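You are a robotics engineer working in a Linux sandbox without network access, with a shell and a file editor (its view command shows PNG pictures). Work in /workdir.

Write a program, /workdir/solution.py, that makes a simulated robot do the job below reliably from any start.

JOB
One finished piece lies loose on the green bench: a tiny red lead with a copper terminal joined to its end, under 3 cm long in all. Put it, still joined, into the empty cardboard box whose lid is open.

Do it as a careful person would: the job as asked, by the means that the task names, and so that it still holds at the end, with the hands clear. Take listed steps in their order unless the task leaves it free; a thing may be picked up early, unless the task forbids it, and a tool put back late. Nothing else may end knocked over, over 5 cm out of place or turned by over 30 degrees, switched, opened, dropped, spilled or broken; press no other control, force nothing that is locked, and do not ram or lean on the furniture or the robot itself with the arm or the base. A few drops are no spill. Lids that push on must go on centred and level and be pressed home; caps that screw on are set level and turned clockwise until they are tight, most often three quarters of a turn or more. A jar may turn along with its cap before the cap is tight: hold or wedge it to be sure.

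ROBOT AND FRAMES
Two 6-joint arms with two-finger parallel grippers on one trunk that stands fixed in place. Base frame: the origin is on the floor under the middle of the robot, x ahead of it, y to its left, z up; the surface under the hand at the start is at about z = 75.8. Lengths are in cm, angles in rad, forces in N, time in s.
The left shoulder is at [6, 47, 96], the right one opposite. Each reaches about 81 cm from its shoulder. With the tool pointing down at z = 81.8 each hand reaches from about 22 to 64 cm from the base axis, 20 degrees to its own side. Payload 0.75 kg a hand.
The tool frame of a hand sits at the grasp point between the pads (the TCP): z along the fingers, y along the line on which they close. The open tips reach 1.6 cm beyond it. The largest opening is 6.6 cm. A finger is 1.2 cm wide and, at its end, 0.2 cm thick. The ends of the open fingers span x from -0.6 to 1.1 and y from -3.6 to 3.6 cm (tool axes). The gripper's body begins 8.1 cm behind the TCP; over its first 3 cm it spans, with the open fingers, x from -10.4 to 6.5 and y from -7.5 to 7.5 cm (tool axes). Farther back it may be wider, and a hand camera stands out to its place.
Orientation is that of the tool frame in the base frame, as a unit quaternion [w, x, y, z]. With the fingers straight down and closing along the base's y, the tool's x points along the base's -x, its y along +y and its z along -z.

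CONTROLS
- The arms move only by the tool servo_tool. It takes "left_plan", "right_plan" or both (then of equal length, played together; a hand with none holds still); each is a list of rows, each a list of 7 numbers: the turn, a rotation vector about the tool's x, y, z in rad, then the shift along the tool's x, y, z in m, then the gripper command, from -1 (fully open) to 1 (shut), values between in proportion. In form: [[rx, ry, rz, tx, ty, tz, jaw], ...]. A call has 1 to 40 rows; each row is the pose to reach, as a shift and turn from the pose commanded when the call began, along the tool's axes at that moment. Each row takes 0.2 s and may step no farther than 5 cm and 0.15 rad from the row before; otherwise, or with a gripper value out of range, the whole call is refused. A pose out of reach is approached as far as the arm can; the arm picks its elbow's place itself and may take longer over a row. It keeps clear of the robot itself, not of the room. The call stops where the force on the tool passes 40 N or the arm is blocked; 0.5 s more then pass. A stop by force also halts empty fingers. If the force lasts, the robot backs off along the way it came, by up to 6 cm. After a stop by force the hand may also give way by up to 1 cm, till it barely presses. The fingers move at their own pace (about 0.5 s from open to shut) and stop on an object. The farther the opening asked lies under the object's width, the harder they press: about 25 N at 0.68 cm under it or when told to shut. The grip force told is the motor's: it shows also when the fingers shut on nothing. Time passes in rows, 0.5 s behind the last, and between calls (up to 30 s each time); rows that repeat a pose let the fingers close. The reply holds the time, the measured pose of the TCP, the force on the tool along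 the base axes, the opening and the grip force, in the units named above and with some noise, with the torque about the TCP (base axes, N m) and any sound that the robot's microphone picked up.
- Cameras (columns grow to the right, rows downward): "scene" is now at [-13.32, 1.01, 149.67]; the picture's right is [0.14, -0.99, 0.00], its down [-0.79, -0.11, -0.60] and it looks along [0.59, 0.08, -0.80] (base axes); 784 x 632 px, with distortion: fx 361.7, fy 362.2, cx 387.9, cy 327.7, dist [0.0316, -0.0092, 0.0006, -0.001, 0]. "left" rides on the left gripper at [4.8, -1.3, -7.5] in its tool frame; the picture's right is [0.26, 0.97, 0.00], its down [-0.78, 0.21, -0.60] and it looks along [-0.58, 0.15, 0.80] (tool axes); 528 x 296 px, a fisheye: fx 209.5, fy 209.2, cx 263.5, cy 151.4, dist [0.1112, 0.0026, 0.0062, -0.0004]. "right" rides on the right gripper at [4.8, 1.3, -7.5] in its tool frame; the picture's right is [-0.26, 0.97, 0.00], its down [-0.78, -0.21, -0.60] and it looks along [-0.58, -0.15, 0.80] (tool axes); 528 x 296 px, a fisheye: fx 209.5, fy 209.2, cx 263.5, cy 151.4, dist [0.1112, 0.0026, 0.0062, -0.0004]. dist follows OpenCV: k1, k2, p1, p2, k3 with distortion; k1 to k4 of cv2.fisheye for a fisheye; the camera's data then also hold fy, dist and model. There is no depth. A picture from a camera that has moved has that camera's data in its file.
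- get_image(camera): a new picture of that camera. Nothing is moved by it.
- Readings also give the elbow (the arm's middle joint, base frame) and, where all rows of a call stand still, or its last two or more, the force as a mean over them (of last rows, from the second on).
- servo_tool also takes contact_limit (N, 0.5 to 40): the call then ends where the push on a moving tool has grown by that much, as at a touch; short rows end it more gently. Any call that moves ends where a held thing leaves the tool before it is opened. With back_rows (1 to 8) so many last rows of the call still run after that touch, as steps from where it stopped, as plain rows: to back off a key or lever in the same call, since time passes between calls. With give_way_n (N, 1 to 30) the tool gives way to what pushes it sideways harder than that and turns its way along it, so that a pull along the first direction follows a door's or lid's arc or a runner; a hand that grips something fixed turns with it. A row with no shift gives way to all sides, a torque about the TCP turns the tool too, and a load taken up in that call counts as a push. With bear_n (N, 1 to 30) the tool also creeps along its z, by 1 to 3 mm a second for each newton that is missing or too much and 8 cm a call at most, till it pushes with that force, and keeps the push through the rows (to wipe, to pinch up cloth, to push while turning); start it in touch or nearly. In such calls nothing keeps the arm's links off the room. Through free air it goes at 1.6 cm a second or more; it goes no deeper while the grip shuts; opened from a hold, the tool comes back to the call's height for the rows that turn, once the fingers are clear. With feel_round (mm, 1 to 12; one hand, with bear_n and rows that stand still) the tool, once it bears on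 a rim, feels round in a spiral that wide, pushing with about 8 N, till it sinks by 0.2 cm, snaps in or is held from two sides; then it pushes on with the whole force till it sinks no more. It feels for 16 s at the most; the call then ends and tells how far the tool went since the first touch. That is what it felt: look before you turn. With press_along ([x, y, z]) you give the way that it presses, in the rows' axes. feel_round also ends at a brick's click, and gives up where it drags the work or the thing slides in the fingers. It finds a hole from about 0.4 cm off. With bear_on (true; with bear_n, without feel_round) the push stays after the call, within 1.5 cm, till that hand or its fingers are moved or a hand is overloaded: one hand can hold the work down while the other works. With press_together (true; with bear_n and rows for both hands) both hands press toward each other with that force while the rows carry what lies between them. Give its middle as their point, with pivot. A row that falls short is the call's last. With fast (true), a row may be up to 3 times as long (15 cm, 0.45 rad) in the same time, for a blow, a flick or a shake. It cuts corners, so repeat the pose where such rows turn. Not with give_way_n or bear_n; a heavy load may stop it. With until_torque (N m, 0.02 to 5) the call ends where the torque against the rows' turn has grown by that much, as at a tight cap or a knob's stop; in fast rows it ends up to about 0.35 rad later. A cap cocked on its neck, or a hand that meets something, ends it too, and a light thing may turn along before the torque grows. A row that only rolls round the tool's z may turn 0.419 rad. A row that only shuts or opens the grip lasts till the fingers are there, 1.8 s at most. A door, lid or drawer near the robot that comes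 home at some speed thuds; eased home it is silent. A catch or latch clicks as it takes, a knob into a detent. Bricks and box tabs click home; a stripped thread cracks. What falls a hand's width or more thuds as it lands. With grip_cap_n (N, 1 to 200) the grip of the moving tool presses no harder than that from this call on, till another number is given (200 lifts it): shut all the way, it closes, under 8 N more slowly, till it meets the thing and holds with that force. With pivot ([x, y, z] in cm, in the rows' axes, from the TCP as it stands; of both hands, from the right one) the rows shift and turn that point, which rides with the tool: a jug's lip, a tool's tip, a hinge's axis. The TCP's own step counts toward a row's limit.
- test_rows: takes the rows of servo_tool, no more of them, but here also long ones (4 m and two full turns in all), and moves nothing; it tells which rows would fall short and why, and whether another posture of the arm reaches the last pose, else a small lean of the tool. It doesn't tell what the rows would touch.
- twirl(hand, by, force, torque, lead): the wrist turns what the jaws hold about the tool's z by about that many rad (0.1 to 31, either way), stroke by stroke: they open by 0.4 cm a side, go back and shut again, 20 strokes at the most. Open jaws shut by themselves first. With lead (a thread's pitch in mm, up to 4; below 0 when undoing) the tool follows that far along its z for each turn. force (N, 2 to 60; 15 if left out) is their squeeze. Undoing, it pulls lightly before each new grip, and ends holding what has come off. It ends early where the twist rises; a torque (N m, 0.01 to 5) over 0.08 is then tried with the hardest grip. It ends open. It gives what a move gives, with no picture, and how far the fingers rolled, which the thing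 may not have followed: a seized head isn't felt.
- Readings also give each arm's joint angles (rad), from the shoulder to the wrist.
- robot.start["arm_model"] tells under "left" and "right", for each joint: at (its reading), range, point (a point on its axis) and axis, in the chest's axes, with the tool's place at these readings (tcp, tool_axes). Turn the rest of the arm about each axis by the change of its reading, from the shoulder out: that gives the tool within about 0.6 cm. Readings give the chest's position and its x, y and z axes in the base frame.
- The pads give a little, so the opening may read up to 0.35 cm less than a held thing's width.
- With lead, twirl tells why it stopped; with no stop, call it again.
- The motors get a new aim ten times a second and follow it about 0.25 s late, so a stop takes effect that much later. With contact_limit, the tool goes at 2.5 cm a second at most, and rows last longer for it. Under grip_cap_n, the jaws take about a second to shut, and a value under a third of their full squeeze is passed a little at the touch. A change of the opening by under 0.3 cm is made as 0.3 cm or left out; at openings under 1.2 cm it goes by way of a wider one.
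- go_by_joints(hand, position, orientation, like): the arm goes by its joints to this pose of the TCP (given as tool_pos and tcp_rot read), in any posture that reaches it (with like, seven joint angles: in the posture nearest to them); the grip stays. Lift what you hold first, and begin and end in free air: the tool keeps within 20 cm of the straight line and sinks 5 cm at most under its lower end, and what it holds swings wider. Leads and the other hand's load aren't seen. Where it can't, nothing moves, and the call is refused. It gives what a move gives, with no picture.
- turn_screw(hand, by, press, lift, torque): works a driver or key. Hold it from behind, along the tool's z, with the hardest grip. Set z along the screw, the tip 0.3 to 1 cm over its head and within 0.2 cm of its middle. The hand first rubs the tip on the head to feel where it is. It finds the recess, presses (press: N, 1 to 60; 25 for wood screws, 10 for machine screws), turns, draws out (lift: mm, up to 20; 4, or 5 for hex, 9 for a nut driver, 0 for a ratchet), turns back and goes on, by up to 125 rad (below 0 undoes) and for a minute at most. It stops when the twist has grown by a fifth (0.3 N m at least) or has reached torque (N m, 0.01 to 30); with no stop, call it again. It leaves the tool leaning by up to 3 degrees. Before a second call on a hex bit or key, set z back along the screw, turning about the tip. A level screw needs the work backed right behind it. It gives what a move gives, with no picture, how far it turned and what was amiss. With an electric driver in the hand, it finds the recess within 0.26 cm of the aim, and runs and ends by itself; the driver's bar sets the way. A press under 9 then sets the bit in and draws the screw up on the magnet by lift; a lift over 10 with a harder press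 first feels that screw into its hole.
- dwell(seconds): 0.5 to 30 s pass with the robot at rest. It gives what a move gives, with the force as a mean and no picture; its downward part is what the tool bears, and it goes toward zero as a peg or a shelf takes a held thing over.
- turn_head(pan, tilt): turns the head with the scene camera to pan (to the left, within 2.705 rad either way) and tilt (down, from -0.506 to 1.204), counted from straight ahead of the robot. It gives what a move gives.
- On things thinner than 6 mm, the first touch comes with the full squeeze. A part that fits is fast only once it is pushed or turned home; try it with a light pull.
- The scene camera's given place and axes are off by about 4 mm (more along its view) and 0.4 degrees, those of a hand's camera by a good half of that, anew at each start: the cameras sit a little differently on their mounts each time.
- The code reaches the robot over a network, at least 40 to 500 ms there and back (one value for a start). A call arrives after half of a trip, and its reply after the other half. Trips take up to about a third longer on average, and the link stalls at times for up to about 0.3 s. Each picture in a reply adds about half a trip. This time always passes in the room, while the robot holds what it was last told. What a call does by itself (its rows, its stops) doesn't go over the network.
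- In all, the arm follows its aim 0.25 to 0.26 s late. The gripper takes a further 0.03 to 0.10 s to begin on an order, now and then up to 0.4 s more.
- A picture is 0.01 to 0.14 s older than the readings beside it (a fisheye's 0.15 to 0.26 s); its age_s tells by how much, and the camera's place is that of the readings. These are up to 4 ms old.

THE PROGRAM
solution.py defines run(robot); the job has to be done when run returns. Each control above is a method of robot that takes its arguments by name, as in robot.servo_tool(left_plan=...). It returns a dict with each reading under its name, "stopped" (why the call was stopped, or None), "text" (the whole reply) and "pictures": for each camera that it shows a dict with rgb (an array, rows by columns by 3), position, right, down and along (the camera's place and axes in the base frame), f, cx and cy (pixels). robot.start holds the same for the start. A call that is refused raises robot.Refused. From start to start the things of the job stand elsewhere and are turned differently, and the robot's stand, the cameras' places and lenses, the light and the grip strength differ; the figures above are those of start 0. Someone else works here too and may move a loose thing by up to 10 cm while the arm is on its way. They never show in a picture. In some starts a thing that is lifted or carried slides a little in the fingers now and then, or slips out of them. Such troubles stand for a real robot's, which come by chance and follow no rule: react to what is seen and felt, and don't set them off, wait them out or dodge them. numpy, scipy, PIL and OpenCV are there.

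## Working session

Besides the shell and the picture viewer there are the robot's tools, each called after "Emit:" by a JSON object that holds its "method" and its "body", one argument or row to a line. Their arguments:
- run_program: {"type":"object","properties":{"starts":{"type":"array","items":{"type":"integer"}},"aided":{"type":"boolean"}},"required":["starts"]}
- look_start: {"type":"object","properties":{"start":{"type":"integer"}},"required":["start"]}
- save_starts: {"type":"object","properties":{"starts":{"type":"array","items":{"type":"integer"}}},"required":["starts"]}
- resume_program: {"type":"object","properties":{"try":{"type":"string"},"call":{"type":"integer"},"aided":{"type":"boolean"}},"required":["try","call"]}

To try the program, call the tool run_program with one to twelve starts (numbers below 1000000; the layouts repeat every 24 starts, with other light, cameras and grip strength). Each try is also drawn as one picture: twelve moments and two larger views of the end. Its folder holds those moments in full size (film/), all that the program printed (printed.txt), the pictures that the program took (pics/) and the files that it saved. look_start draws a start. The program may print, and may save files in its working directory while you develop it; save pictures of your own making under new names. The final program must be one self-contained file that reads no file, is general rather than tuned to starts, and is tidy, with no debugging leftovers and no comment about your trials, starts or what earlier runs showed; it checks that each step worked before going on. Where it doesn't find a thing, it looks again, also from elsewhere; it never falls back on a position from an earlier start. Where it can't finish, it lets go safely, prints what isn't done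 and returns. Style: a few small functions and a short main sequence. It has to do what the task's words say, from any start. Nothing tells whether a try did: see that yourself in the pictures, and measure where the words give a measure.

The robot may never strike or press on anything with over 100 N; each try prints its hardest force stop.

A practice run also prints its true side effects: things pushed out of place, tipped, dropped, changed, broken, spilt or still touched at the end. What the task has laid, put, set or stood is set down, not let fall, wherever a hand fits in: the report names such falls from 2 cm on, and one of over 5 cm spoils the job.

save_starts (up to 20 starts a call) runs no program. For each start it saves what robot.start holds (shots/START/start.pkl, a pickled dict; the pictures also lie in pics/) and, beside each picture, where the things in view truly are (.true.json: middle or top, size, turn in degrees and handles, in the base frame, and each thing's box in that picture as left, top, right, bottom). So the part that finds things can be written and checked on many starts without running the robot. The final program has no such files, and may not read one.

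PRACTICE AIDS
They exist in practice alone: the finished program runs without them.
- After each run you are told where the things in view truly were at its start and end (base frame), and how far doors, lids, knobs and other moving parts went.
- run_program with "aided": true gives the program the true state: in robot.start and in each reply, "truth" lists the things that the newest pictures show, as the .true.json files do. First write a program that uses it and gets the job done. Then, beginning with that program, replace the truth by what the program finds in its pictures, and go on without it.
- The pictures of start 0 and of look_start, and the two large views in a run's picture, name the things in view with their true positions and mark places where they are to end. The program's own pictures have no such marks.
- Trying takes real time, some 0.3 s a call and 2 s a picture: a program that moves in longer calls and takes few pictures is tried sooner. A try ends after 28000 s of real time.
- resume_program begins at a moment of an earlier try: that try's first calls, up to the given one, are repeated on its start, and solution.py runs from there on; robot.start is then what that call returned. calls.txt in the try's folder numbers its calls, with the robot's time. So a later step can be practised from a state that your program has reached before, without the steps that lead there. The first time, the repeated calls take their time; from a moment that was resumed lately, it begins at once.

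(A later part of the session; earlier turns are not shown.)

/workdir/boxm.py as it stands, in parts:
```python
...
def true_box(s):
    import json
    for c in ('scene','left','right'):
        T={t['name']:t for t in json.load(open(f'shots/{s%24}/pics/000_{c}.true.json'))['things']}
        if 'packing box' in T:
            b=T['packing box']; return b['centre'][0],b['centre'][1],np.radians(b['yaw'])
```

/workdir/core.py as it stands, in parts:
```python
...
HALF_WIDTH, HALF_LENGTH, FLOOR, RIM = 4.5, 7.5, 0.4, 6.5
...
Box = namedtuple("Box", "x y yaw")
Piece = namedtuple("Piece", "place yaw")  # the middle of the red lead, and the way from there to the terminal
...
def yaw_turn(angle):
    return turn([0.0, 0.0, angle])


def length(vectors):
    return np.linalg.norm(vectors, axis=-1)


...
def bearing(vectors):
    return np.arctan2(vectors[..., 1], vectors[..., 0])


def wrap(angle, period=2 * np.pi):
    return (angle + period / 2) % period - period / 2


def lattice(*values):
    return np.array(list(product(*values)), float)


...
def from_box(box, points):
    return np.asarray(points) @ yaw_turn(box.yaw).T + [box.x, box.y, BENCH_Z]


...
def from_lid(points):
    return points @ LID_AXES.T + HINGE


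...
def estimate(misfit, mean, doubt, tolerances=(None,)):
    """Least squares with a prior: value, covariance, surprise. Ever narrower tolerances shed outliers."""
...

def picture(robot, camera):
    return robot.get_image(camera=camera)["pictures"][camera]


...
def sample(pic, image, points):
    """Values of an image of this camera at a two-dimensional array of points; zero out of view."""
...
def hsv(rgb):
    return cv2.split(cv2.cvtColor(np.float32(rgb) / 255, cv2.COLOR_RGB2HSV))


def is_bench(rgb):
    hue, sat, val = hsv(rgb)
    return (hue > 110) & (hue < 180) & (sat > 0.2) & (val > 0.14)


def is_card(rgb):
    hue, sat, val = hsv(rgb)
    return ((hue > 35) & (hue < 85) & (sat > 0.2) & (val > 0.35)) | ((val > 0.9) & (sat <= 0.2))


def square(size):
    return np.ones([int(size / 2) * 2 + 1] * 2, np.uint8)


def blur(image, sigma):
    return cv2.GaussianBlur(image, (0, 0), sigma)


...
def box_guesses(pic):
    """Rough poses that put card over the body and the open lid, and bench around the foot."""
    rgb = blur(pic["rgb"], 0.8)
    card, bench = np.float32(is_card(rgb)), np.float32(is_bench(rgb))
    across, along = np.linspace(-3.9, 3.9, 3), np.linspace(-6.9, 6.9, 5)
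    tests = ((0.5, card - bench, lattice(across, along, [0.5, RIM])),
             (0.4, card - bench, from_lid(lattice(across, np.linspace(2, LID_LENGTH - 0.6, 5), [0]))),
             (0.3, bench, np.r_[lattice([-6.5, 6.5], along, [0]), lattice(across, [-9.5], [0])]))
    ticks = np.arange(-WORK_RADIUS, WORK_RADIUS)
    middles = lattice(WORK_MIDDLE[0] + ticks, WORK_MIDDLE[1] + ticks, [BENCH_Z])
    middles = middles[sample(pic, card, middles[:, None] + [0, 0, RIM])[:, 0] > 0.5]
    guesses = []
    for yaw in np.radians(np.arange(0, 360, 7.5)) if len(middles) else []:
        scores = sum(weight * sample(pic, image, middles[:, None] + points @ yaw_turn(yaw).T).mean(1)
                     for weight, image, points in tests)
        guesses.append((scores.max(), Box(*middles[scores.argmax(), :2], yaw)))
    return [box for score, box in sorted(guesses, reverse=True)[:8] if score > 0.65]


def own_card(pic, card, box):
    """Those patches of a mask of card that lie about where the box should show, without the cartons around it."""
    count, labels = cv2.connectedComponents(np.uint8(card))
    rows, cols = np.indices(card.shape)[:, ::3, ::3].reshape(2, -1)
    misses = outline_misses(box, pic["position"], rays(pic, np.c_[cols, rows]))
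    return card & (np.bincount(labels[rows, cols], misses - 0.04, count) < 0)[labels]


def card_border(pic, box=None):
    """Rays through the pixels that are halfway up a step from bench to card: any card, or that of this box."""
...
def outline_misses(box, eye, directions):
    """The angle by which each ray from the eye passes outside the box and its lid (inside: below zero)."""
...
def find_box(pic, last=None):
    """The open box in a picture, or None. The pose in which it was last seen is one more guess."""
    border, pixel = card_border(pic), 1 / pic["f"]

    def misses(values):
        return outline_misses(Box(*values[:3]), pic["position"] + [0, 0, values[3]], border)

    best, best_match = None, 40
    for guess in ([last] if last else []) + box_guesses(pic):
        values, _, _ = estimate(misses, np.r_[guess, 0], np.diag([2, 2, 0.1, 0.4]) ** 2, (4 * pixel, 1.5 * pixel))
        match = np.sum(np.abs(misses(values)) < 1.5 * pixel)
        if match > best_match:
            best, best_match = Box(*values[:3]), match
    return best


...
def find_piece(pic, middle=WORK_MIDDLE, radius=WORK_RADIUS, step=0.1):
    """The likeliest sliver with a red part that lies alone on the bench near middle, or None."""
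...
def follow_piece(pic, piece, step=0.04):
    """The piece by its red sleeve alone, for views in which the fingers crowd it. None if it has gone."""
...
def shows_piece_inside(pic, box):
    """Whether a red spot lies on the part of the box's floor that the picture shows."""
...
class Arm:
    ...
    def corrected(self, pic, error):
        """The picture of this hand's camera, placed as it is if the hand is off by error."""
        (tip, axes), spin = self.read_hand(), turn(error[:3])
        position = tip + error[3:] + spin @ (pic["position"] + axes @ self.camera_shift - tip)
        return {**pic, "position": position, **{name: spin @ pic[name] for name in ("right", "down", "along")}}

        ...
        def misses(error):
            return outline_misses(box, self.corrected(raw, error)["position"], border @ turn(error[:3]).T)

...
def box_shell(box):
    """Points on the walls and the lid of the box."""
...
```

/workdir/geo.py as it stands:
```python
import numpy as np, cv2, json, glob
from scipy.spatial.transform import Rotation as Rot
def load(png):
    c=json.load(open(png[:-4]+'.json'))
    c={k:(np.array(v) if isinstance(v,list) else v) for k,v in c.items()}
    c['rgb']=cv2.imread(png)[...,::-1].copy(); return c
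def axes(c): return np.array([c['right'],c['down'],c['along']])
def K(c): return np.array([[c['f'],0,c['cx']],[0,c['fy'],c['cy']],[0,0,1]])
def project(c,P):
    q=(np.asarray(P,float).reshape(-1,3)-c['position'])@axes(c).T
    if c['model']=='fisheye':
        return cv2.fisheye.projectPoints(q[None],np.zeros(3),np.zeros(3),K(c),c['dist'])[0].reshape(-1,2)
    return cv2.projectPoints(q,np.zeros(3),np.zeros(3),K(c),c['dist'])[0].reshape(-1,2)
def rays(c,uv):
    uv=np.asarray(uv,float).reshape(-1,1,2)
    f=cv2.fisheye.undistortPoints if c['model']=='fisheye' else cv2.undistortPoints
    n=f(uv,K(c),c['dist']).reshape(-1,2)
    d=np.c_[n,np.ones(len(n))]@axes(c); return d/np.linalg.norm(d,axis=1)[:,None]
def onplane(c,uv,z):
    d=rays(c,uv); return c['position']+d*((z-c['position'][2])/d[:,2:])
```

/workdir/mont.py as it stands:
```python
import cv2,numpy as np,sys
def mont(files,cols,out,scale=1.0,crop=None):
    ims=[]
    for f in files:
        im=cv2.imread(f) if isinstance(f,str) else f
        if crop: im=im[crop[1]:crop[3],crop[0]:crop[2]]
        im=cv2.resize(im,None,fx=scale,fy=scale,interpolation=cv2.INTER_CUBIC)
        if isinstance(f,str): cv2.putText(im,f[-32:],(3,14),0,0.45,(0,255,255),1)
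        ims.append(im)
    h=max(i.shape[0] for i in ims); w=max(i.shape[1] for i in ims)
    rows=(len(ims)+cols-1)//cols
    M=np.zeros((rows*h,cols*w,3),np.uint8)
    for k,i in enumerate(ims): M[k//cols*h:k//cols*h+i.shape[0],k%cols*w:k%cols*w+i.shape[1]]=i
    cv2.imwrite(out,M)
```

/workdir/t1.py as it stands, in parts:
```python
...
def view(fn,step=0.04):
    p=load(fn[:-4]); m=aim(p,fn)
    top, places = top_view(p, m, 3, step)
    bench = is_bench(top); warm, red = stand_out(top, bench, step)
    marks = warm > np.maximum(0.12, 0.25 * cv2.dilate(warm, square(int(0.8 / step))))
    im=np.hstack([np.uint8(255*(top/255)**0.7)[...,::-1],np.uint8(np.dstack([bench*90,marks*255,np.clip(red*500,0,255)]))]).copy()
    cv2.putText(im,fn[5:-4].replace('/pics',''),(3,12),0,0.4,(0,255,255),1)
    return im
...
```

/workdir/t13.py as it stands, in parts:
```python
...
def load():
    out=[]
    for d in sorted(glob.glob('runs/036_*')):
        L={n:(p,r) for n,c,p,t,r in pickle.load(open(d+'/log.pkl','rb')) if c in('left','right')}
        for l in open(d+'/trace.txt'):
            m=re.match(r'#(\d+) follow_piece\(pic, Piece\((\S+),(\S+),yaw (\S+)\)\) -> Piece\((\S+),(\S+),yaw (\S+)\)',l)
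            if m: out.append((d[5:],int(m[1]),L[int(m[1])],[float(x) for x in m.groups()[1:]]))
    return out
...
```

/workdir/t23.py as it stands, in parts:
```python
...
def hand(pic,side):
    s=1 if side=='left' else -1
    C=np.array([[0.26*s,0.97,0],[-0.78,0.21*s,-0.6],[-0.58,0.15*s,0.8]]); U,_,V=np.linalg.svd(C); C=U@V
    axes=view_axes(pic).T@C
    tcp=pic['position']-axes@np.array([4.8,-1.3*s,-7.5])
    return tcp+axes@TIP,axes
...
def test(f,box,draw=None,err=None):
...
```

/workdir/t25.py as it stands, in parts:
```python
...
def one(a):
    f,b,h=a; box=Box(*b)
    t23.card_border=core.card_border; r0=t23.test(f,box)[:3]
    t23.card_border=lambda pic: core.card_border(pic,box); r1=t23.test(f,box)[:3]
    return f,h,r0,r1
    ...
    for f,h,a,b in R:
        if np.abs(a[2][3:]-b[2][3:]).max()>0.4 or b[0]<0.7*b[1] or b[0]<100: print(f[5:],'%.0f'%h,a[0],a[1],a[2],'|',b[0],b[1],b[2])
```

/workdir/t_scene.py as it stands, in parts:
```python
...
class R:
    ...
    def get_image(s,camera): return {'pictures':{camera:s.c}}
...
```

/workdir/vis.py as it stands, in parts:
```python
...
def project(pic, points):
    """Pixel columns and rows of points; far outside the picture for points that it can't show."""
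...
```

View /workdir/v/a.png

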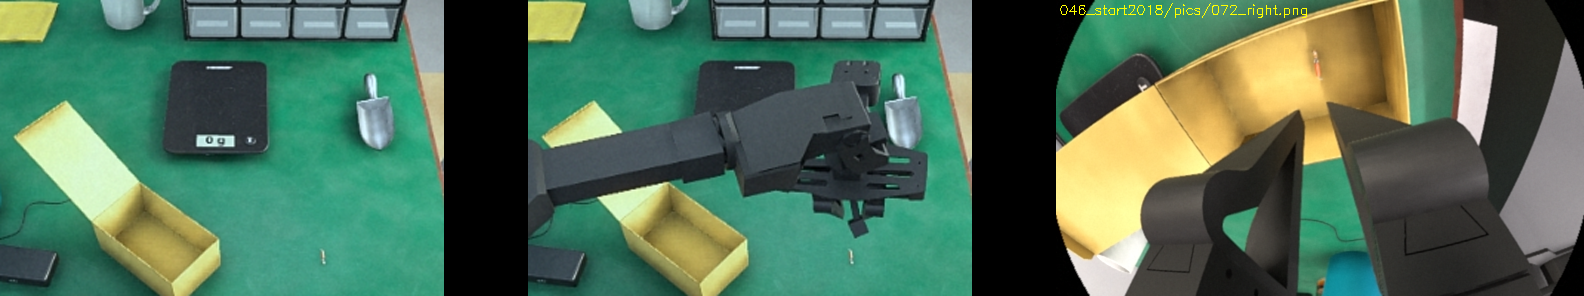

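```bash
cd /workdir && cat > t27.py <<'E'
import sys,geo,cv2,numpy as np
from core import *
from mont import mont
np.set_printoptions(suppress=True,precision=2,linewidth=200)
p=geo.load('runs/046_start2023/pics/005_scene.png'); rgb=blur(p['rgb'],0.8)
print([np.round(b,1).tolist() for b in box_guesses(p)])
h,s,v=hsv(rgb)
for name,pt in (('lid',(265,280)),('inside',(335,335)),('wall',(315,345)),('front',(352,365))): print(name,h[pt[::-1]],s[pt[::-1]],v[pt[::-1]],p['rgb'][pt[::-1]])
b=find_box(p,Box(32.8,13.1,np.radians(-40))); print('from truth',b)
m=np.dstack([is_card(rgb)*0,is_bench(rgb)*160,is_card(rgb)*255]).astype(np.uint8)
for q in geo.project(p,p['position']+card_border(p)): m[int(q[1]),int(q[0])]=255
mont([cv2.resize(x[220:400,200:420],None,fx=2.5,fy=2.5,interpolation=cv2.INTER_NEAREST) for x in (p['rgb'][...,::-1],m)],2,'v/a.png')
E
python t27.py
```

```text
[[40.0, 19.0, 2.2], [58.0, -36.0, 2.6], [40.0, 18.0, 2.1], [56.0, -38.0, 2.9], [56.0, -37.0, 2.7], [63.0, -35.0, 1.6], [55.0, -38.0, 2.4], [58.0, -36.0, 2.5]]
lid 92.142876 0.22580642 0.972549 [219 249 194]
inside 51.99998 0.5319148 0.5529412 [137 129  63]
wall 49.374985 0.551724 0.68235296 [175 159  79]
front 63.48839 0.39449534 0.85490197 [214 218 132]
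from truth Box(x=np.float64(32.749583023030574), y=np.float64(12.691343425159957), yaw=np.float64(-0.6937045867107213))
```

View /workdir/v/a.png

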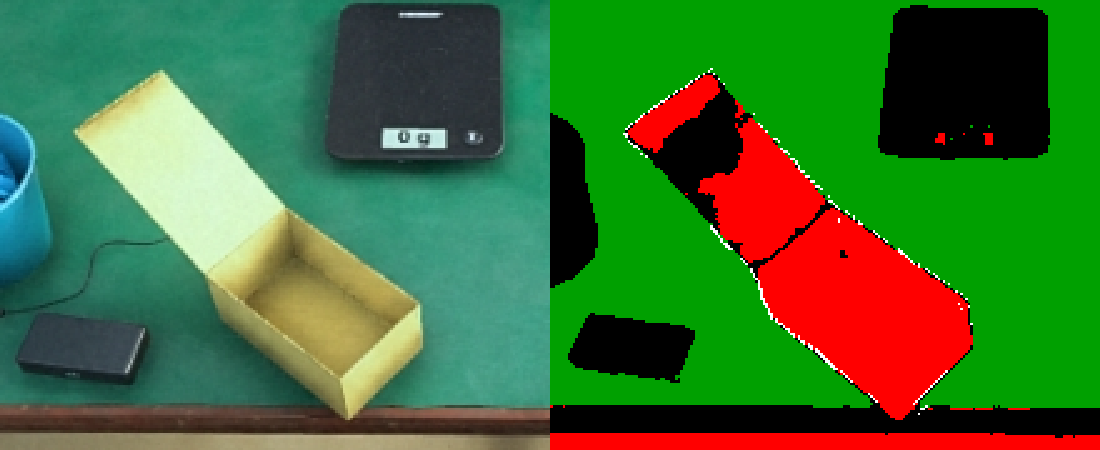

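```bash
cd /workdir && cat > t28.py <<'E'
import glob,pickle,geo,cv2,numpy as np,boxm
from core import *
np.set_printoptions(suppress=True,precision=2,linewidth=200)
def gains(rgb):
    small=np.float32(rgb[::4,::4]); _,sat,val=hsv(small)
    g=np.median((small/(small.mean(-1,keepdims=True)+1e-3))[(sat<0.35)&(val>0.12)&(val<0.85)],0)
    return g
if __name__=='__main__':
    seen={}
    for d in sorted(glob.glob('runs/0*')):
        s=int(d.split('start')[1]); fs=sorted(glob.glob(d+'/pics/*scene.png'))
        if s in seen or len(fs)<2 or int(fs[1].split('/')[-1][:3])>7: continue
        p=geo.load(fs[1])
        if abs(p['along'][2]+0.813)>0.02: continue
        seen[s]=fs[1]
    pickle.dump(seen,open('surveys.pkl','wb')); print(len(seen)); R=[]
    for s,f in seen.items():
        p=geo.load(f); box=Box(*boxm.true_box(s)); g=gains(p['rgb']); row=list(g)
        lid=from_box(box,from_lid(lattice(np.linspace(-3,3,5),np.linspace(3,12,5),[0])))[None]
        body=from_box(box,lattice(np.linspace(-3,3,5),np.linspace(-6,6,5),[RIM]))[None]
        for rgb in (np.float32(p['rgb']),np.float32(p['rgb']/g*g.min())):
            b=is_bench(rgb); h,sa,v=hsv(rgb)
            row+=[np.median(h[b]),np.median(sa[b])]
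            for pts in (lid,body):
                row+=[np.median(x) for x in hsv(sample(p,rgb,pts))]
        R.append(row)
    R=np.array(R); names='gr gg gb'.split()+[a+b for a in ('raw ','wb  ') for b in 'benchH benchS lidH lidS lidV bodyH bodyS bodyV'.split()]
    for n,c in zip(names,R.T): print(n,np.percentile(c,[0,3,25,50,75,97,100]))
    k=np.argsort(-R[:,5])[:4]; print(np.array(list(seen))[k]); print(R[k])
E
python t28.py
```

```text
114
gr [0.89 0.95 0.98 1.   1.03 1.08 1.11]
gg [0.97 0.97 0.99 0.99 1.   1.01 1.02]
gb [0.92 0.93 0.98 1.   1.02 1.06 1.09]
raw benchH [144.86 147.94 152.57 155.16 157.39 161.05 162.35]
raw benchS [0.5  0.52 0.55 0.57 0.59 0.61 0.65]
raw lidH [ 18.19  42.12  47.46  53.95  60.    97.35 309.24]
raw lidS [0.   0.01 0.25 0.37 0.46 0.52 0.57]
raw lidV [0.83 0.85 0.95 0.99 1.   1.   1.  ]
raw bodyH [35.17 36.91 39.43 40.84 42.29 45.48 50.86]
raw bodyS [0.48 0.52 0.57 0.59 0.62 0.67 0.71]
raw bodyV [0.57 0.68 0.77 0.84 0.87 0.96 1.  ]
wb  benchH [151.37 152.27 154.14 154.52 154.8  156.05 157.44]
wb  benchS [0.53 0.54 0.57 0.58 0.58 0.6  0.62]
wb  lidH [ 34.52  43.49  48.13  54.04  62.18 183.74 204.11]
wb  lidS [0.02 0.06 0.25 0.38 0.46 0.54 0.55]
wb  lidV [0.81 0.84 0.92 0.95 0.99 1.   1.  ]
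wb  bodyH [38.94 40.05 41.29 41.67 42.19 44.72 51.64]
wb  bodyS [0.43 0.55 0.59 0.6  0.61 0.65 0.66]
wb  bodyV [0.57 0.66 0.75 0.81 0.85 0.93 0.98]
[1030   33   81 2023]
[[  1.03   0.99   0.99 153.7    0.58 309.24   0.01   0.97  38.45   0.65   0.73 154.49   0.6  180.36   0.04   0.97  41.25   0.64   0.7 ]
 [  0.96   0.99   1.04 159.11   0.58 146.25   0.     1.    42.96   0.57   0.91 154.75   0.57  34.52   0.08   1.    41.15   0.6    0.91]
 [  1.02   1.     0.99 155.05   0.57 120.     0.     1.    40.53   0.62   0.94 156.15   0.58 197.89   0.03   1.    41.75   0.61   0.91]
 [  0.89   1.02   1.09 160.96   0.65  98.7    0.19   0.97  50.86   0.53   0.68 154.81   0.6   57.8    0.25   0.85  40.41   0.61   0.68]]
```

```bash
cd /workdir && cat > t29.py <<'E'
import glob,geo,numpy as np
from core import *
from t28 import gains
np.set_printoptions(suppress=True,precision=2,linewidth=200)
A=[];B=[]
for d in sorted(glob.glob('runs/04[456]*')):
    for cam in ('left','right','scene'):
        fs=sorted(glob.glob(f'{d}/pics/*{cam}.png'))
        if len(fs)<4: continue
        ps=[geo.load(f)['rgb'] for f in fs[:30]]; G=np.array([gains(p) for p in ps])
        def bh(rgb):
            b=is_bench(rgb); return np.median(hsv(rgb)[0][b])
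        H=np.array([[bh(p),bh(np.clip(p/G[0],0,255)),bh(np.clip(p/g,0,255))] for p,g in list(zip(ps,G))[1::2]])
        (B if cam=='scene' else A).append(np.r_[G[0]-np.median(G[1:],0),G[1:].std(0),np.median(H,0),H.min(0),H.max(0),np.median(G[1:],0)])
for n,X in (('hand',A),('scene',B)):
    print(n,'start-median(3) sd(3) medH raw/start/each  minH(3) maxH(3) gains(3)'); print(np.percentile(np.array(X),[0,50,100],axis=0))
E
python t29.py
```

```text
hand start-median(3) sd(3) medH raw/start/each  minH(3) maxH(3) gains(3)
[[ -0.04  -0.01  -0.05   0.     0.     0.   133.95 150.66 151.58 133.04 149.08 150.65 138.75 151.67 154.37   0.95   0.99   0.83]
 [  0.    -0.    -0.     0.     0.     0.   154.64 156.35 156.2  154.09 155.57 154.61 155.28 156.94 157.61   1.01   1.     0.98]
 [  0.05   0.01   0.03   0.04   0.01   0.04 164.08 160.5  160.74 163.33 159.64 159.23 164.24 160.78 162.47   1.15   1.02   1.03]]
scene start-median(3) sd(3) medH raw/start/each  minH(3) maxH(3) gains(3)
[[ -0.01  -0.    -0.01   0.     0.     0.   147.69 151.7  151.38 147.54 151.66 151.31 147.79 151.72 151.39   0.89   0.97   0.92]
 [  0.     0.    -0.     0.     0.     0.   155.74 154.63 154.45 155.73 154.61 154.41 155.88 154.73 154.58   1.     0.99   1.01]
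 [  0.01   0.     0.     0.     0.     0.   161.3  156.52 156.22 161.25 156.5  156.15 161.3  156.68 156.32   1.11   1.02   1.09]]
```

```bash
cd /workdir && cp core.py core_v11.py && python - <<'E'
s=open('core.py').read()
def rep(a,b):
    global s
    assert s.count(a)==1,a
    s=s.replace(a,b)
rep('''def picture(robot, camera):
    return robot.get_image(camera=camera)["pictures"][camera]
''','''def balanced(rgb):
    """The image without the camera's colour cast, as told by its greys: the robot itself fills much of each view."""
    _, sat, val = hsv(rgb)
    greys = np.r_[rgb[(sat < 0.35) & (val > 0.12) & (val < 0.85)][::8], np.ones((1, 3))]
    return np.uint8(np.rint(rgb / np.median(greys / greys.mean(1, keepdims=True), 0)).clip(0, 255))


def picture(robot, camera):
    pic = robot.get_image(camera=camera)["pictures"][camera]
    return {**pic, "rgb": balanced(pic["rgb"])}
''')
open('core.py','w').write(s)
E
cat > t30.py <<'E'
import pickle,geo,numpy as np,boxm,sys
from core import *
from multiprocessing import Pool
np.set_printoptions(suppress=True,precision=2,linewidth=200)
def share(p,b):
    own=card_border(p,b); 
    def m(v): return outline_misses(b,p['position']+[0,0,v],own)
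    n=max((np.abs(m(v))<2/p['f']).sum() for v in (-0.5,0,0.5)); return n,len(own)
def one(a):
    s,f=a; raw=geo.load(f); p={**raw,'rgb':balanced(raw['rgb'])}; T=Box(*boxm.true_box(s))
    G=box_guesses(p); good=[i for i,g in enumerate(G) if length(box_shell(g)-box_shell(T)).max()<6]
    b=find_box(p); err=length(box_shell(b)-box_shell(T)).max() if b else 99
    wrong=Box(*from_box(T,[0,9,0])[:2],T.yaw+np.pi); border=card_border(p); px=1/p['f']
    v,_,_=estimate(lambda v: outline_misses(Box(*v[:3]),p['position']+[0,0,v[3]],border),np.r_[wrong,0],np.diag([2,2,.1,.4])**2,(4*px,1.5*px))
    p0,p1=find_piece(raw),find_piece(p)
    return s,err,good[0] if good else -1,share(p,b) if b else (0,1),share(p,Box(*v[:3])),p0,p1
if __name__=='__main__':
    R=Pool(2).map(one,pickle.load(open('surveys.pkl','rb')).items())
    print('err',np.percentile([r[1] for r in R],[50,90,100]),'rank',np.bincount([r[2]+1 for r in R]))
    for k in (3,4): print('share',np.percentile([r[k][0]/max(r[k][1],1) for r in R],[0,2,10,50,90,100]),'n',np.percentile([r[k][0] for r in R],[0,10,50,90,100]))
    for r in R:
        a,b=r[5:]
        if r[1]>1.8 or r[2]!=0 or not a or not b or length(a.place-b.place)>0.3 or abs(wrap(a.yaw-b.yaw))>0.2: print(r)
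E
OMP_NUM_THREADS=1 OPENBLAS_NUM_THREADS=1 timeout 570 python t30.py
```

```text
err [0.76 1.35 2.29] rank [  0 109   2   2   0   0   1]
share [0.   0.77 0.91 0.97 1.   1.  ] n [  0.  120.8 176.  216.1 259. ]
share [0.   0.16 0.21 0.28 0.63 0.83] n [  0.  36.  55.  87. 118.]
(11, np.float64(0.2912347908643758), 1, (np.int64(160), 166), (np.int64(82), 166), Piece(place=array([ 32.88, -15.33,  76.2 ]), yaw=np.float64(3.1078352439653627)), Piece(place=array([ 32.87, -15.33,  76.2 ]), yaw=np.float64(3.1156611137046824)))
(68, np.float64(2.0595384709968196), 0, (np.int64(191), 191), (np.int64(57), 191), Piece(place=array([46.  , -1.24, 76.2 ]), yaw=np.float64(2.40475741021256)), Piece(place=array([45.95, -1.17, 76.2 ]), yaw=np.float64(2.4032495904624525)))
(284, np.float64(2.0533735918599185), 0, (np.int64(204), 204), (np.int64(72), 204), Piece(place=array([46.03, -1.42, 76.2 ]), yaw=np.float64(2.4062154719789257)), Piece(place=array([46.02, -1.41, 76.2 ]), yaw=np.float64(2.4062154719789257)))
(356, np.float64(1.9793200324189368), 0, (np.int64(214), 214), (np.int64(67), 214), Piece(place=array([46.28, -1.93, 76.2 ]), yaw=np.float64(2.410520606677745)), Piece(place=array([46.35, -2.  , 76.2 ]), yaw=np.float64(2.4068828886626745)))
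(502, np.float64(0.3064911566956788), 5, (np.int64(149), 155), (np.int64(33), 155), Piece(place=array([37.61, -9.84, 76.2 ]), yaw=np.float64(3.111552242703642)), Piece(place=array([37.59, -9.83, 76.2 ]), yaw=np.float64(3.1071487758136165)))
(539, np.float64(1.9420736391397924), 0, (np.int64(139), 147), (np.int64(81), 147), Piece(place=array([ 33.99, -15.98,  76.2 ]), yaw=np.float64(3.0960435627100766)), Piece(place=array([ 34.02, -15.98,  76.2 ]), yaw=np.float64(3.0991626046375544)))
(1012, np.float64(1.0291763894837478), 2, (np.int64(153), 161), (np.int64(35), 161), Piece(place=array([ 32.8 , -16.01,  76.2 ]), yaw=np.float64(3.119305522579997)), Piece(place=array([ 32.92, -16.  ,  76.2 ]), yaw=np.float64(3.1132381894596217)))
(1030, np.float64(0.747067677328815), 2, (np.int64(158), 176), (np.int64(36), 176), Piece(place=array([38.47, -9.76, 76.2 ]), yaw=np.float64(-3.11719072288729)), Piece(place=array([38.51, -9.74, 76.2 ]), yaw=np.float64(-3.116847662180332)))
(2016, np.float64(2.288528459787894), 0, (np.int64(172), 172), (np.int64(44), 172), Piece(place=array([39.91, -4.66, 76.2 ]), yaw=np.float64(3.140399970311027)), Piece(place=array([39.91, -4.66, 76.2 ]), yaw=np.float64(3.140399970311027)))
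(2023, np.float64(0.5289961967777075), 1, (np.int64(259), 264), (np.int64(101), 264), Piece(place=array([ 32.66, -10.58,  76.2 ]), yaw=np.float64(-3.133075705175875)), Piece(place=array([ 32.65, -10.58,  76.2 ]), yaw=np.float64(-3.1317513640197583)))
```

```bash
cd /workdir && python - <<'E'
s=open('core.py').read()
def rep(a,b):
    global s
    assert s.count(a)==1,a
    s=s.replace(a,b)
rep('''    middles = middles[sample(pic, card, middles[:, None] + [0, 0, RIM])[:, 0] > 0.5]
''','''    whole_bench = cv2.morphologyEx(bench, cv2.MORPH_CLOSE, square(140))  # wooden floors have the colour of card
    likely = sample(pic, whole_bench, middles[None]) * sample(pic, card, middles[None] + [0, 0, RIM])
    middles = middles[likely[0] > 0.5]
''')
rep('''    return card & (np.bincount(labels[rows, cols], misses - 0.04, count) < 0)[labels]
''','''    votes = np.bincount(labels[rows, cols], np.sign(0.04 - misses) * (misses < 0.2), count)
    return card & (votes > 0)[labels]
''')
rep('''        if match > best_match:
            best, best_match = Box''','''        if match > max(best_match, 0.6 * np.sum(misses(values) < 8 * pixel)):
            best, best_match = Box''')
open('core.py','w').write(s)
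s=open('t30.py').read()
s=s.replace('''def share(p,b):
    own=card_border(p,b); 
    def m(v): return outline_misses(b,p['position']+[0,0,v],own)
    n=max((np.abs(m(v))<2/p['f']).sum() for v in (-0.5,0,0.5)); return n,len(own)''','''def share(p,b):
    own=card_border(p); px=1/p['f']
    def m(v): return outline_misses(Box(*v[:3]),p['position']+[0,0,v[3]],own)
    v,_,_=estimate(m,np.r_[b,0],np.diag([2,2,.1,.4])**2,(4*px,1.5*px))
    return int((np.abs(m(v))<1.5*px).sum()),int((m(v)<8*px).sum())''')
s=s.replace("if r[1]>1.8 or","if r[1]>2.5 or").replace("print(r)","print(r[:5])")
open('t30.py','w').write(s)
s=open('t25.py').read()
s=s.replace("    t23.card_border=lambda pic: core.card_border(pic,box)","    t23.card_border=lambda pic: core.card_border({**pic,'rgb':balanced(pic['rgb'])},box)")
s=s.replace("if np.abs(a[2][3:]-b[2][3:]).max()>0.4 or b[0]<0.7*b[1] or b[0]<100","if b[0]<0.7*b[1] or b[0]<100 or b[0]<0.8*a[0]")
open('t25.py','w').write(s)
E
export OMP_NUM_THREADS=1 OPENBLAS_NUM_THREADS=1; timeout 280 python t30.py; timeout 280 python t25.py
```

```text
err [0.76 1.36 2.29] rank [  0 111   2   1]
share [0.8  0.86 0.92 0.97 1.   1.  ] n [100. 124. 172. 212. 257.]
share [0.27 0.3  0.35 0.47 0.76 0.92] n [ 25.   38.6  54.   85.  108. ]
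(11, np.float64(0.2912347908643758), 1, (163, 173), (89, 114))
(1030, np.float64(0.747067677328815), 2, (155, 175), (41, 105))
(2023, np.float64(0.5289961967777075), 1, (257, 264), (86, 152))
ratio pct [0.14 0.52 0.68 0.75 0.83 0.9 ] n [ 53.  142.3 160.  260. ]
ratio pct [0.13 0.73 0.81 0.86 0.93 0.97] n [ 44.  130.  156.5 260. ]
026_start12/pics/048_right.png 13 167 169 [-0.04  0.05 -0.03 -0.49 -0.69  0.22] | 100 100 [-0.03  0.02 -0.01 -0.59 -0.88 -0.05]
026_start12/pics/051_right.png 8 190 194 [-0.03  0.06 -0.04 -0.4  -0.84  0.35] | 120 121 [-0.01  0.01 -0.01 -0.36 -1.06 -0.02]
026_start12/pics/059_right.png 8 185 186 [-0.01  0.05 -0.03 -0.48 -0.94  0.31] | 127 128 [-0.    0.02 -0.01 -0.4  -1.1  -0.04]
027_start116/pics/047_left.png 18 53 371 [-0.04  0.04 -0.04  0.   -0.84 -0.2 ] | 44 329 [ 0.03 -0.04 -0.05  0.57 -0.38  0.15]
044_start1013/pics/044_right.png 8 183 226 [-0.   -0.   -0.02 -0.07 -0.38  0.29] | 181 267 [-0.   -0.   -0.02 -0.06 -0.39  0.29]
```

```bash
cd /workdir && python - <<'E'
from mont import mont
import geo,cv2,numpy as np
from core import *
fs=['runs/026_start12/pics/051_right.png','runs/044_start1013/pics/044_right.png']; ims=[]
for f in fs:
    r=balanced(geo.load(f)['rgb']); b=blur(r,0.8); ims+=[r[...,::-1].copy(),np.dstack([0*is_card(b),is_bench(b)*160,is_card(b)*255]).astype(np.uint8)]
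    if '026' in f:
        h,s,v=hsv(b)
        for x in range(300,335,4): print(x,b[60,x],round(float(h[60,x])),round(float(s[60,x]),2),round(float(v[60,x]),2))
mont(ims,2,'v/a.png',0.9)
E
```

```text
300 [166 126  53] 39 0.68 0.65
304 [159 119  50] 38 0.69 0.62
308 [143 105  43] 37 0.7 0.56
312 [172 137  66] 40 0.62 0.67
316 [206 182 102] 46 0.5 0.81
320 [209 212 149] 63 0.3 0.83
324 [210 226 205] 106 0.09 0.89
328 [208 225 210] 127 0.08 0.88
332 [209 226 207] 114 0.08 0.89
```

View /workdir/v/a.png

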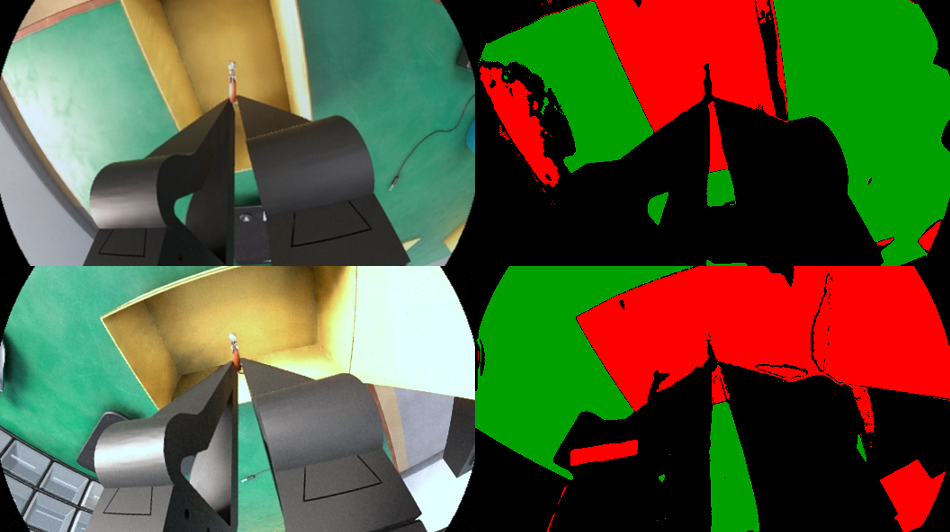

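```bash
cd /workdir && python - <<'E'
s=open('core.py').read()
def rep(a,b):
    global s
    assert s.count(a)==1,a
    s=s.replace(a,b)
rep("return ((hue > 35) & (hue < 85) & (sat > 0.2) & (val > 0.35)) | ((val > 0.9) & (sat <= 0.2))","return np.where(sat > 0.2, (hue > 35) & (hue < 100) & (val > 0.35), val > 0.84)")
open('core.py','w').write(s)
E
cat > t31.py <<'E'
import glob,pickle,geo,numpy as np,t23
from core import *
from multiprocessing import Pool
np.set_printoptions(suppress=True,precision=3,linewidth=200)
BP={f:Box(*b) for f,b,h in pickle.load(open('boxpics.pkl','rb'))}
def one(d):
    out=[]; fs=[f for f in sorted(glob.glob(d+'/pics/*t.png')) if '/000_' not in f]
    for f in fs:
        raw=geo.load(f); p={**raw,'rgb':balanced(raw['rgb'])}; side='left' if 'left' in f else 'right'
        tip,ax=t23.hand(raw,side)
        if f in BP:
            if f==fs[-1]:
                e=t23.test(f,BP[f])[2]; a=t23.A(raw,side)
                out.append(('in',f,shows_piece_inside(a.corrected(raw,e),BP[f]),shows_piece_inside(a.corrected(p,e),BP[f])))
            continue
        mid=tip+ax[:,2]*(76.2-tip[2])/ax[2,2]
        if tip[2]<80:
            g=Piece(mid,bearing(ax[:,0])); a,b=follow_piece(raw,g),follow_piece(p,g); k='follow'
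        else: a,b=find_piece(raw,mid,7,0.04),find_piece(p,mid,7,0.04); k='find'
        out.append((k,f,bool(a),bool(b),(np.r_[(b.place-a.place)@yaw_turn(a.yaw)[:,:2],wrap(b.yaw-a.yaw)] if a and b else None)))
    return out
if __name__=='__main__':
    R=sum(Pool(2).map(one,sorted(glob.glob('runs/04[456]*')+glob.glob('runs/026*'))),[])
    for k in ('follow','find','in'):
        X=[r for r in R if r[0]==k]; print(k,len(X),'raw',sum(r[2] for r in X),'wb',sum(r[3] for r in X))
        if k!='in': print(np.percentile(np.array([r[4] for r in X if r[4] is not None]),[0,1,50,99,100],axis=0).T)
        for r in X:
            if r[2]!=r[3] or not r[3] or (k!='in' and np.abs(r[4]).max()>0.12): print('  ',r[1][5:],*r[2:])
E
export OMP_NUM_THREADS=1 OPENBLAS_NUM_THREADS=1; timeout 190 python t30.py; timeout 190 python t25.py; timeout 190 python t31.py
```

```text
err [0.76 1.37 2.3 ] rank [  0 111   2   1]
share [0.8  0.85 0.9  0.96 0.99 1.  ] n [101.  124.9 176.  217.  261. ]
share [0.3  0.31 0.34 0.47 0.77 0.93] n [ 28.   37.3  57.5  83.7 108. ]
(11, np.float64(0.3101129094051066), 1, (156, 168), (90, 114))
(1030, np.float64(0.7459667713829118), 2, (157, 183), (42, 123))
(2023, np.float64(0.5078166123297928), 1, (261, 271), (74, 155))
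ratio pct [0.13 0.51 0.66 0.72 0.8  0.88] n [ 49.  142.3 161.5 259. ]
ratio pct [0.15 0.73 0.81 0.86 0.92 0.96] n [ 49.  138.2 158.  263. ]
026_start12/pics/048_right.png 13 167 178 [-0.04  0.05 -0.03 -0.51 -0.71  0.2 ] | 101 103 [-0.03  0.02 -0.01 -0.58 -0.87 -0.05]
027_start116/pics/047_left.png 18 49 373 [-0.03  0.04 -0.04  0.11 -0.79 -0.21] | 49 332 [ 0.04 -0.02 -0.06 -0.47 -0.15  0.3 ]
044_start1013/pics/044_right.png 8 183 227 [-0.   -0.   -0.02 -0.06 -0.39  0.28] | 181 267 [-0.   -0.   -0.02 -0.06 -0.39  0.29]
follow 470 raw 470 wb 470
[[-0.027 -0.016  0.     0.022  0.035]
 [-0.035 -0.022 -0.     0.013  0.024]
 [-0.026 -0.018  0.     0.025  0.04 ]]
find 254 raw 156 wb 156
[[-0.219 -0.194 -0.002  0.017  0.067]
 [-0.042 -0.04  -0.001  0.008  0.013]
 [-0.004 -0.004  0.     0.003  0.005]]
   026_start12/pics/008_right.png True True [-0.157 -0.038  0.001]
   026_start12/pics/014_right.png True True [-0.219 -0.042 -0.001]
   026_start12/pics/046_right.png False False None
   044_start1012/pics/011_right.png True True [-0.127 -0.024 -0.   ]
   044_start1012/pics/014_right.png True True [-0.141 -0.022  0.002]
   044_start1018/pics/059_right.png False False None
   044_start1019/pics/036_right.png False False None
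   044_start1019/pics/039_right.png False False None
   044_start1019/pics/041_right.png False False None
   044_start1019/pics/049_right.png False False None
   045_start1020/pics/039_right.png False False None
   045_start1020/pics/041_right.png False False None
   045_start1020/pics/043_right.png False False None
   045_start1020/pics/052_right.png False False None
   045_start1021/pics/038_right.png False False None
   045_start1021/pics/041_right.png False False None
   045_start1021/pics/043_right.png False False None
   045_start1021/pics/051_right.png False False None
   045_start1022/pics/056_left.png False False None
   045_start1022/pics/058_left.png False False None
   045_start1022/pics/062_left.png False False None
   045_start1022/pics/070_left.png False False None
   045_start1023/pics/059_right.png False False None
   045_start1023/pics/062_right.png False False None
   045_start1023/pics/065_right.png False False None
   045_start1023/pics/074_right.png False False None
   045_start1024/pics/057_left.png False False None
   045_start1024/pics/061_left.png False False None
   045_start1024/pics/063_left.png False False None
   045_start1024/pics/071_left.png False False None
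   045_start1025/pics/092_right.png False False None
   045_start1025/pics/094_right.png False False None
   045_start1025/pics/097_right.png False False None
   045_start1025/pics/105_right.png False False None
   045_start1026/pics/038_right.png False False None
   045_start1026/pics/040_right.png False False None
   045_start1026/pics/043_right.png False False None
   045_start1026/pics/051_right.png False False None
   045_start1027/pics/076_left.png False False None
   045_start1027/pics/080_left.png False False None
   045_start1027/pics/082_left.png False False None
   045_start1027/pics/091_left.png False False None
   045_start1028/pics/088_left.png False False None
   045_start1028/pics/092_left.png False False None
   045_start1028/pics/095_left.png False False None
   045_start1028/pics/104_left.png False False None
   045_start1029/pics/039_right.png False False None
   045_start1029/pics/042_right.png False False None
   045_start1029/pics/044_right.png False False None
   045_start1029/pics/053_right.png False False None
   045_start1030/pics/014_right.png True True [-0.145 -0.018 -0.004]
   045_start1030/pics/073_right.png False False None
   045_start1030/pics/075_right.png False False None
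   045_start1030/pics/078_right.png False False None
   045_start1030/pics/087_right.png False False None
   045_start1031/pics/013_left.png True True [-0.182 -0.031  0.002]
   045_start1031/pics/016_left.png True True [-0.207 -0.035  0.001]
   045_start1031/pics/039_left.png False False None
   045_start1031/pics/041_left.png False False None
   045_start1031/pics/044_left.png False False None
   045_start1031/pics/052_left.png False False None
   046_start2016/pics/061_left.png False False None
   046_start2016/pics/064_left.png False False None
   046_start2016/pics/066_left.png False False None
   046_start2016/pics/075_left.png False False None
   046_start2017/pics/056_right.png False False None
   046_start2017/pics/059_right.png False False None
   046_start2017/pics/061_right.png False False None
   046_start2017/pics/069_right.png False False None
   046_start2018/pics/059_right.png False False None
   046_start2018/pics/061_right.png False False None
   046_start2018/pics/063_right.png False False None
   046_start2018/pics/072_right.png False False None
   046_start2019/pics/055_left.png False False None
   046_start2019/pics/057_left.png False False None
   046_start2019/pics/060_left.png False False None
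   046_start2019/pics/068_left.png False False None
   046_start2020/pics/037_right.png False False None
   046_start2020/pics/039_right.png False False None
   046_start2020/pics/042_right.png False False None
   046_start2020/pics/050_right.png False False None
   046_start2021/pics/068_right.png False False None
   046_start2021/pics/071_right.png False False None
   046_start2021/pics/073_right.png False False None
   046_start2021/pics/081_right.png False False None
   046_start2022/pics/059_right.png False False None
   046_start2022/pics/063_right.png False False None
   046_start2022/pics/065_right.png False False None
   046_start2022/pics/078_right.png False False None
   046_start2024/pics/147_right.png False False None
   046_start2024/pics/149_right.png False False None
   046_start2024/pics/152_right.png False False None
   046_start2024/pics/161_right.png False False None
   046_start2025/pics/087_left.png False False None
   046_start2025/pics/091_left.png False False None
   046_start2025/pics/093_left.png False False None
   046_start2025/pics/101_left.png False False None
   046_start2026/pics/014_right.png True True [-0.129 -0.011  0.001]
   046_start2026/pics/037_right.png False False None
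   046_start2026/pics/039_right.png False False None
   046_start2026/pics/042_right.png False False None
   046_start2026/pics/050_right.png False False None
   046_start2027/pics/040_right.png False False None
   046_start2027/pics/043_right.png False False None
   046_start2027/pics/045_right.png False False None
   046_start2027/pics/054_right.png False False None
in 23 raw 23 wb 23
```

```bash
cd /workdir && cp core.py core_v12.py && grep -n "dip\b" debug_tail.py; wc -l debug_tail.py; cat core.py debug_tail.py > solution.py && python -c "import solution"
```

```text
54:    print('#%d grip %s at %.2f/%.2f skew %.0f dip %.0f side %.0f gap %.2f F %.0f' % (_N[0], arm.side, off[0], off[1], np.degrees(wrap(pose[3] - piece.yaw)), -np.degrees(ax[:, 2] @ d[:, 0]), np.degrees(ax[2, 1]), arm.reading('finger_gap'), arm.reading('grasp_force')))
65 debug_tail.py
```

Emit:
{"method": "run_program", "body": {
  "starts": [2022,1014,2024,2023],
  "aided": true
}}

```text
start 2022: the program ran to its end; ended at 86 s after 63 calls; force stops 2, the hardest at 40 N; side effects: none; picture: runs/048_start2022/film.png
truly, at the start (base frame, cm): packing box middle [53.0, 1.9, 79.2], turned -35.0 degrees; packing box lid middle [61.1, 13.6, 86.4], turned to 150.0 degrees (shut 0.0, open 150.0); parts scoop middle [57.3, -36.1, 77.6], turned -45.0 degrees
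truly, at the end (base frame, cm): packing box middle [53.0, 1.9, 79.2], turned -35.0 degrees
truly, parts that move: packing box lid turns from 0 (shut) to 150 (open) degrees: 150 at the start, 150 to 150 on the way, 150 at the end; parts scale tare button slides from 0 (shut) to 2 (open) mm: -0 at the start, -0 to -0 on the way, -0 at the end
#4 survey(, None) -> [Box(52.42,2.51,325.5), Piece(43.80,-8.48,yaw 138)] 
#39 grip right at -0.21/0.04 skew -177 dip 5 side 2 gap 0.36 F 8
#55       STOP stopped in row 3 (right hand): the force on the tool passed its limit at 40 N (the readings are from after the stop); t
#57       STOP stopped in row 2 (right hand): the force on the tool passed its limit at 40 N (the readings are from after the stop); t
The piece lies in the box.

start 1014: the program ran to its end; ended at 56 s after 47 calls; force stops 0; side effects: none; picture: runs/048_start1014/film.png
truly, at the start (base frame, cm): packing box middle [53.0, 1.9, 79.2], turned -35.0 degrees; packing box lid middle [61.1, 13.6, 86.4], turned to 150.0 degrees (shut 0.0, open 150.0); parts scoop middle [57.3, -36.1, 77.6], turned -45.0 degrees
truly, at the end (base frame, cm): packing box middle [53.0, 1.9, 79.2], turned -35.0 degrees
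truly, parts that move: packing box lid turns from 0 (shut) to 150 (open) degrees: 150 at the start, 150 to 150 on the way, 150 at the end; parts scale tare button slides from 0 (shut) to 2 (open) mm: -0 at the start, -0 to -0 on the way, -0 at the end
#4 survey(, None) -> [Box(53.04,2.74,325.3), Piece(44.50,-8.39,yaw 140)] 
#27 grip right at -0.17/0.27 skew -174 dip 5 side 1 gap 0.27 F 11
The piece lies in the box.

start 2024: the program ran to its end; ended at 90 s after 67 calls; force stops 0; side effects: none; picture: runs/048_start2024/film.png
truly, at the start (base frame, cm): packing box middle [40.5, 1.7, 79.2], turned -137.0 degrees; packing box lid middle [50.3, -8.7, 86.4], turned to 150.0 degrees (shut 0.0, open 150.0); power bank middle [35.5, 27.0, 77.1], turned -98.0 degrees; earphone cord middle [46.1, 26.2, 76.1]; parts scale tare button middle [58.4, -4.5, 77.9], slid to -0.0 (shut 0.0, open 0.2); earphone jack middle [56.6, 20.0, 76.3], turned -90.0 degrees; parts scoop middle [66.0, -25.0, 77.6], turned 0.0 degrees; used blue glove middle [46.7, 37.0, 81.3]; teal scrap pail middle [46.4, 37.4, 81.3], turned -90.0 degrees; earphone middle [39.3, 36.2, 76.7], turned -85.0 degrees; parts scale middle [67.0, 1.0, 76.9], turned -90.0 degrees
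truly, at the end (base frame, cm): packing box middle [40.5, 1.7, 79.2], turned -137.0 degrees; tea bottle cap middle [53.3, 50.7, 93.3], turned -162.0 degrees; used blue glove middle [46.7, 37.0, 81.3]; earphone middle [39.3, 36.2, 76.7], turned -85.0 degrees; teal scrap pail middle [46.4, 37.4, 81.3], turned -90.0 degrees; power bank middle [35.5, 27.0, 77.1], turned -98.0 degrees; phone middle [40.6, 49.8, 76.4], turned -102.0 degrees; tea bottle middle [53.3, 50.7, 85.0], turned -162.0 degrees; earphone cord middle [46.1, 26.2, 76.1]; nipper handle middle [37.9, 68.3, 76.5], turned to -0.0 degrees (shut 0.0, open 13.0)
truly, parts that move: packing box lid turns from 0 (shut) to 150 (open) degrees: 150 at the start, 150 to 150 on the way, 150 at the end; parts scale tare button slides from 0 (shut) to 2 (open) mm: -0 at the start, -0 to -0 on the way, -0 at the end; nipper handle turns from 0 (shut) to 13 (open) degrees: -0 at the start, -0 to -0 on the way, -0 at the end
#4 survey(, None) -> [Box(40.58,2.15,223.3), Piece(37.91,-14.45,yaw -180)] 
#48 grip right at -0.17/0.02 skew -1 dip 5 side -0 gap 0.27 F 8
The piece lies in the box.

start 2023: the program ran to its end; ended at 65 s after 47 calls; force stops 0; side effects: none; picture: runs/048_start2023/film.png
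truly, at the start (base frame, cm): packing box middle [32.8, 13.1, 79.2], turned -40.0 degrees; packing box lid middle [41.9, 24.1, 86.4], turned to 150.0 degrees (shut 0.0, open 150.0); power bank middle [30.5, 32.0, 77.1], turned -98.0 degrees; earphone cord middle [41.1, 31.2, 76.1]; used blue glove middle [41.7, 42.0, 81.3]; parts scale tare button middle [53.4, 0.5, 77.9], slid to -0.0 (shut 0.0, open 0.2); teal scrap pail middle [41.4, 42.4, 81.3], turned -90.0 degrees; earphone jack middle [51.6, 25.0, 76.3], turned -90.0 degrees; earphone middle [34.3, 41.2, 76.7], turned -85.0 degrees
truly, at the end (base frame, cm): packing box middle [32.8, 13.1, 79.2], turned -40.0 degrees; used blue glove middle [41.7, 42.0, 81.3]; tea bottle cap middle [48.3, 55.7, 93.3], turned -162.0 degrees; power bank middle [30.5, 32.0, 77.1], turned -98.0 degrees; teal scrap pail middle [41.4, 42.4, 81.3], turned -90.0 degrees; packing box lid middle [41.9, 24.1, 86.4], turned to 150.0 degrees (shut 0.0, open 150.0); earphone middle [34.3, 41.2, 76.7], turned -85.0 degrees; phone middle [35.6, 54.8, 76.4], turned -102.0 degrees; earphone cord middle [41.1, 31.2, 76.1]; tea bottle middle [48.3, 55.7, 85.0], turned -162.0 degrees
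truly, parts that move: packing box lid turns from 0 (shut) to 150 (open) degrees: 150 at the start, 150 to 150 on the way, 150 at the end; parts scale tare button slides from 0 (shut) to 2 (open) mm: -0 at the start, -0 to -0 on the way, -0 at the end
#4 survey(, None) -> [Box(32.78,12.62,320.3), Piece(32.70,-10.59,yaw 178)] 
#28 grip right at -0.23/-0.24 skew 175 dip 5 side 0 gap 0.34 F 9
The piece lies in the box.
```

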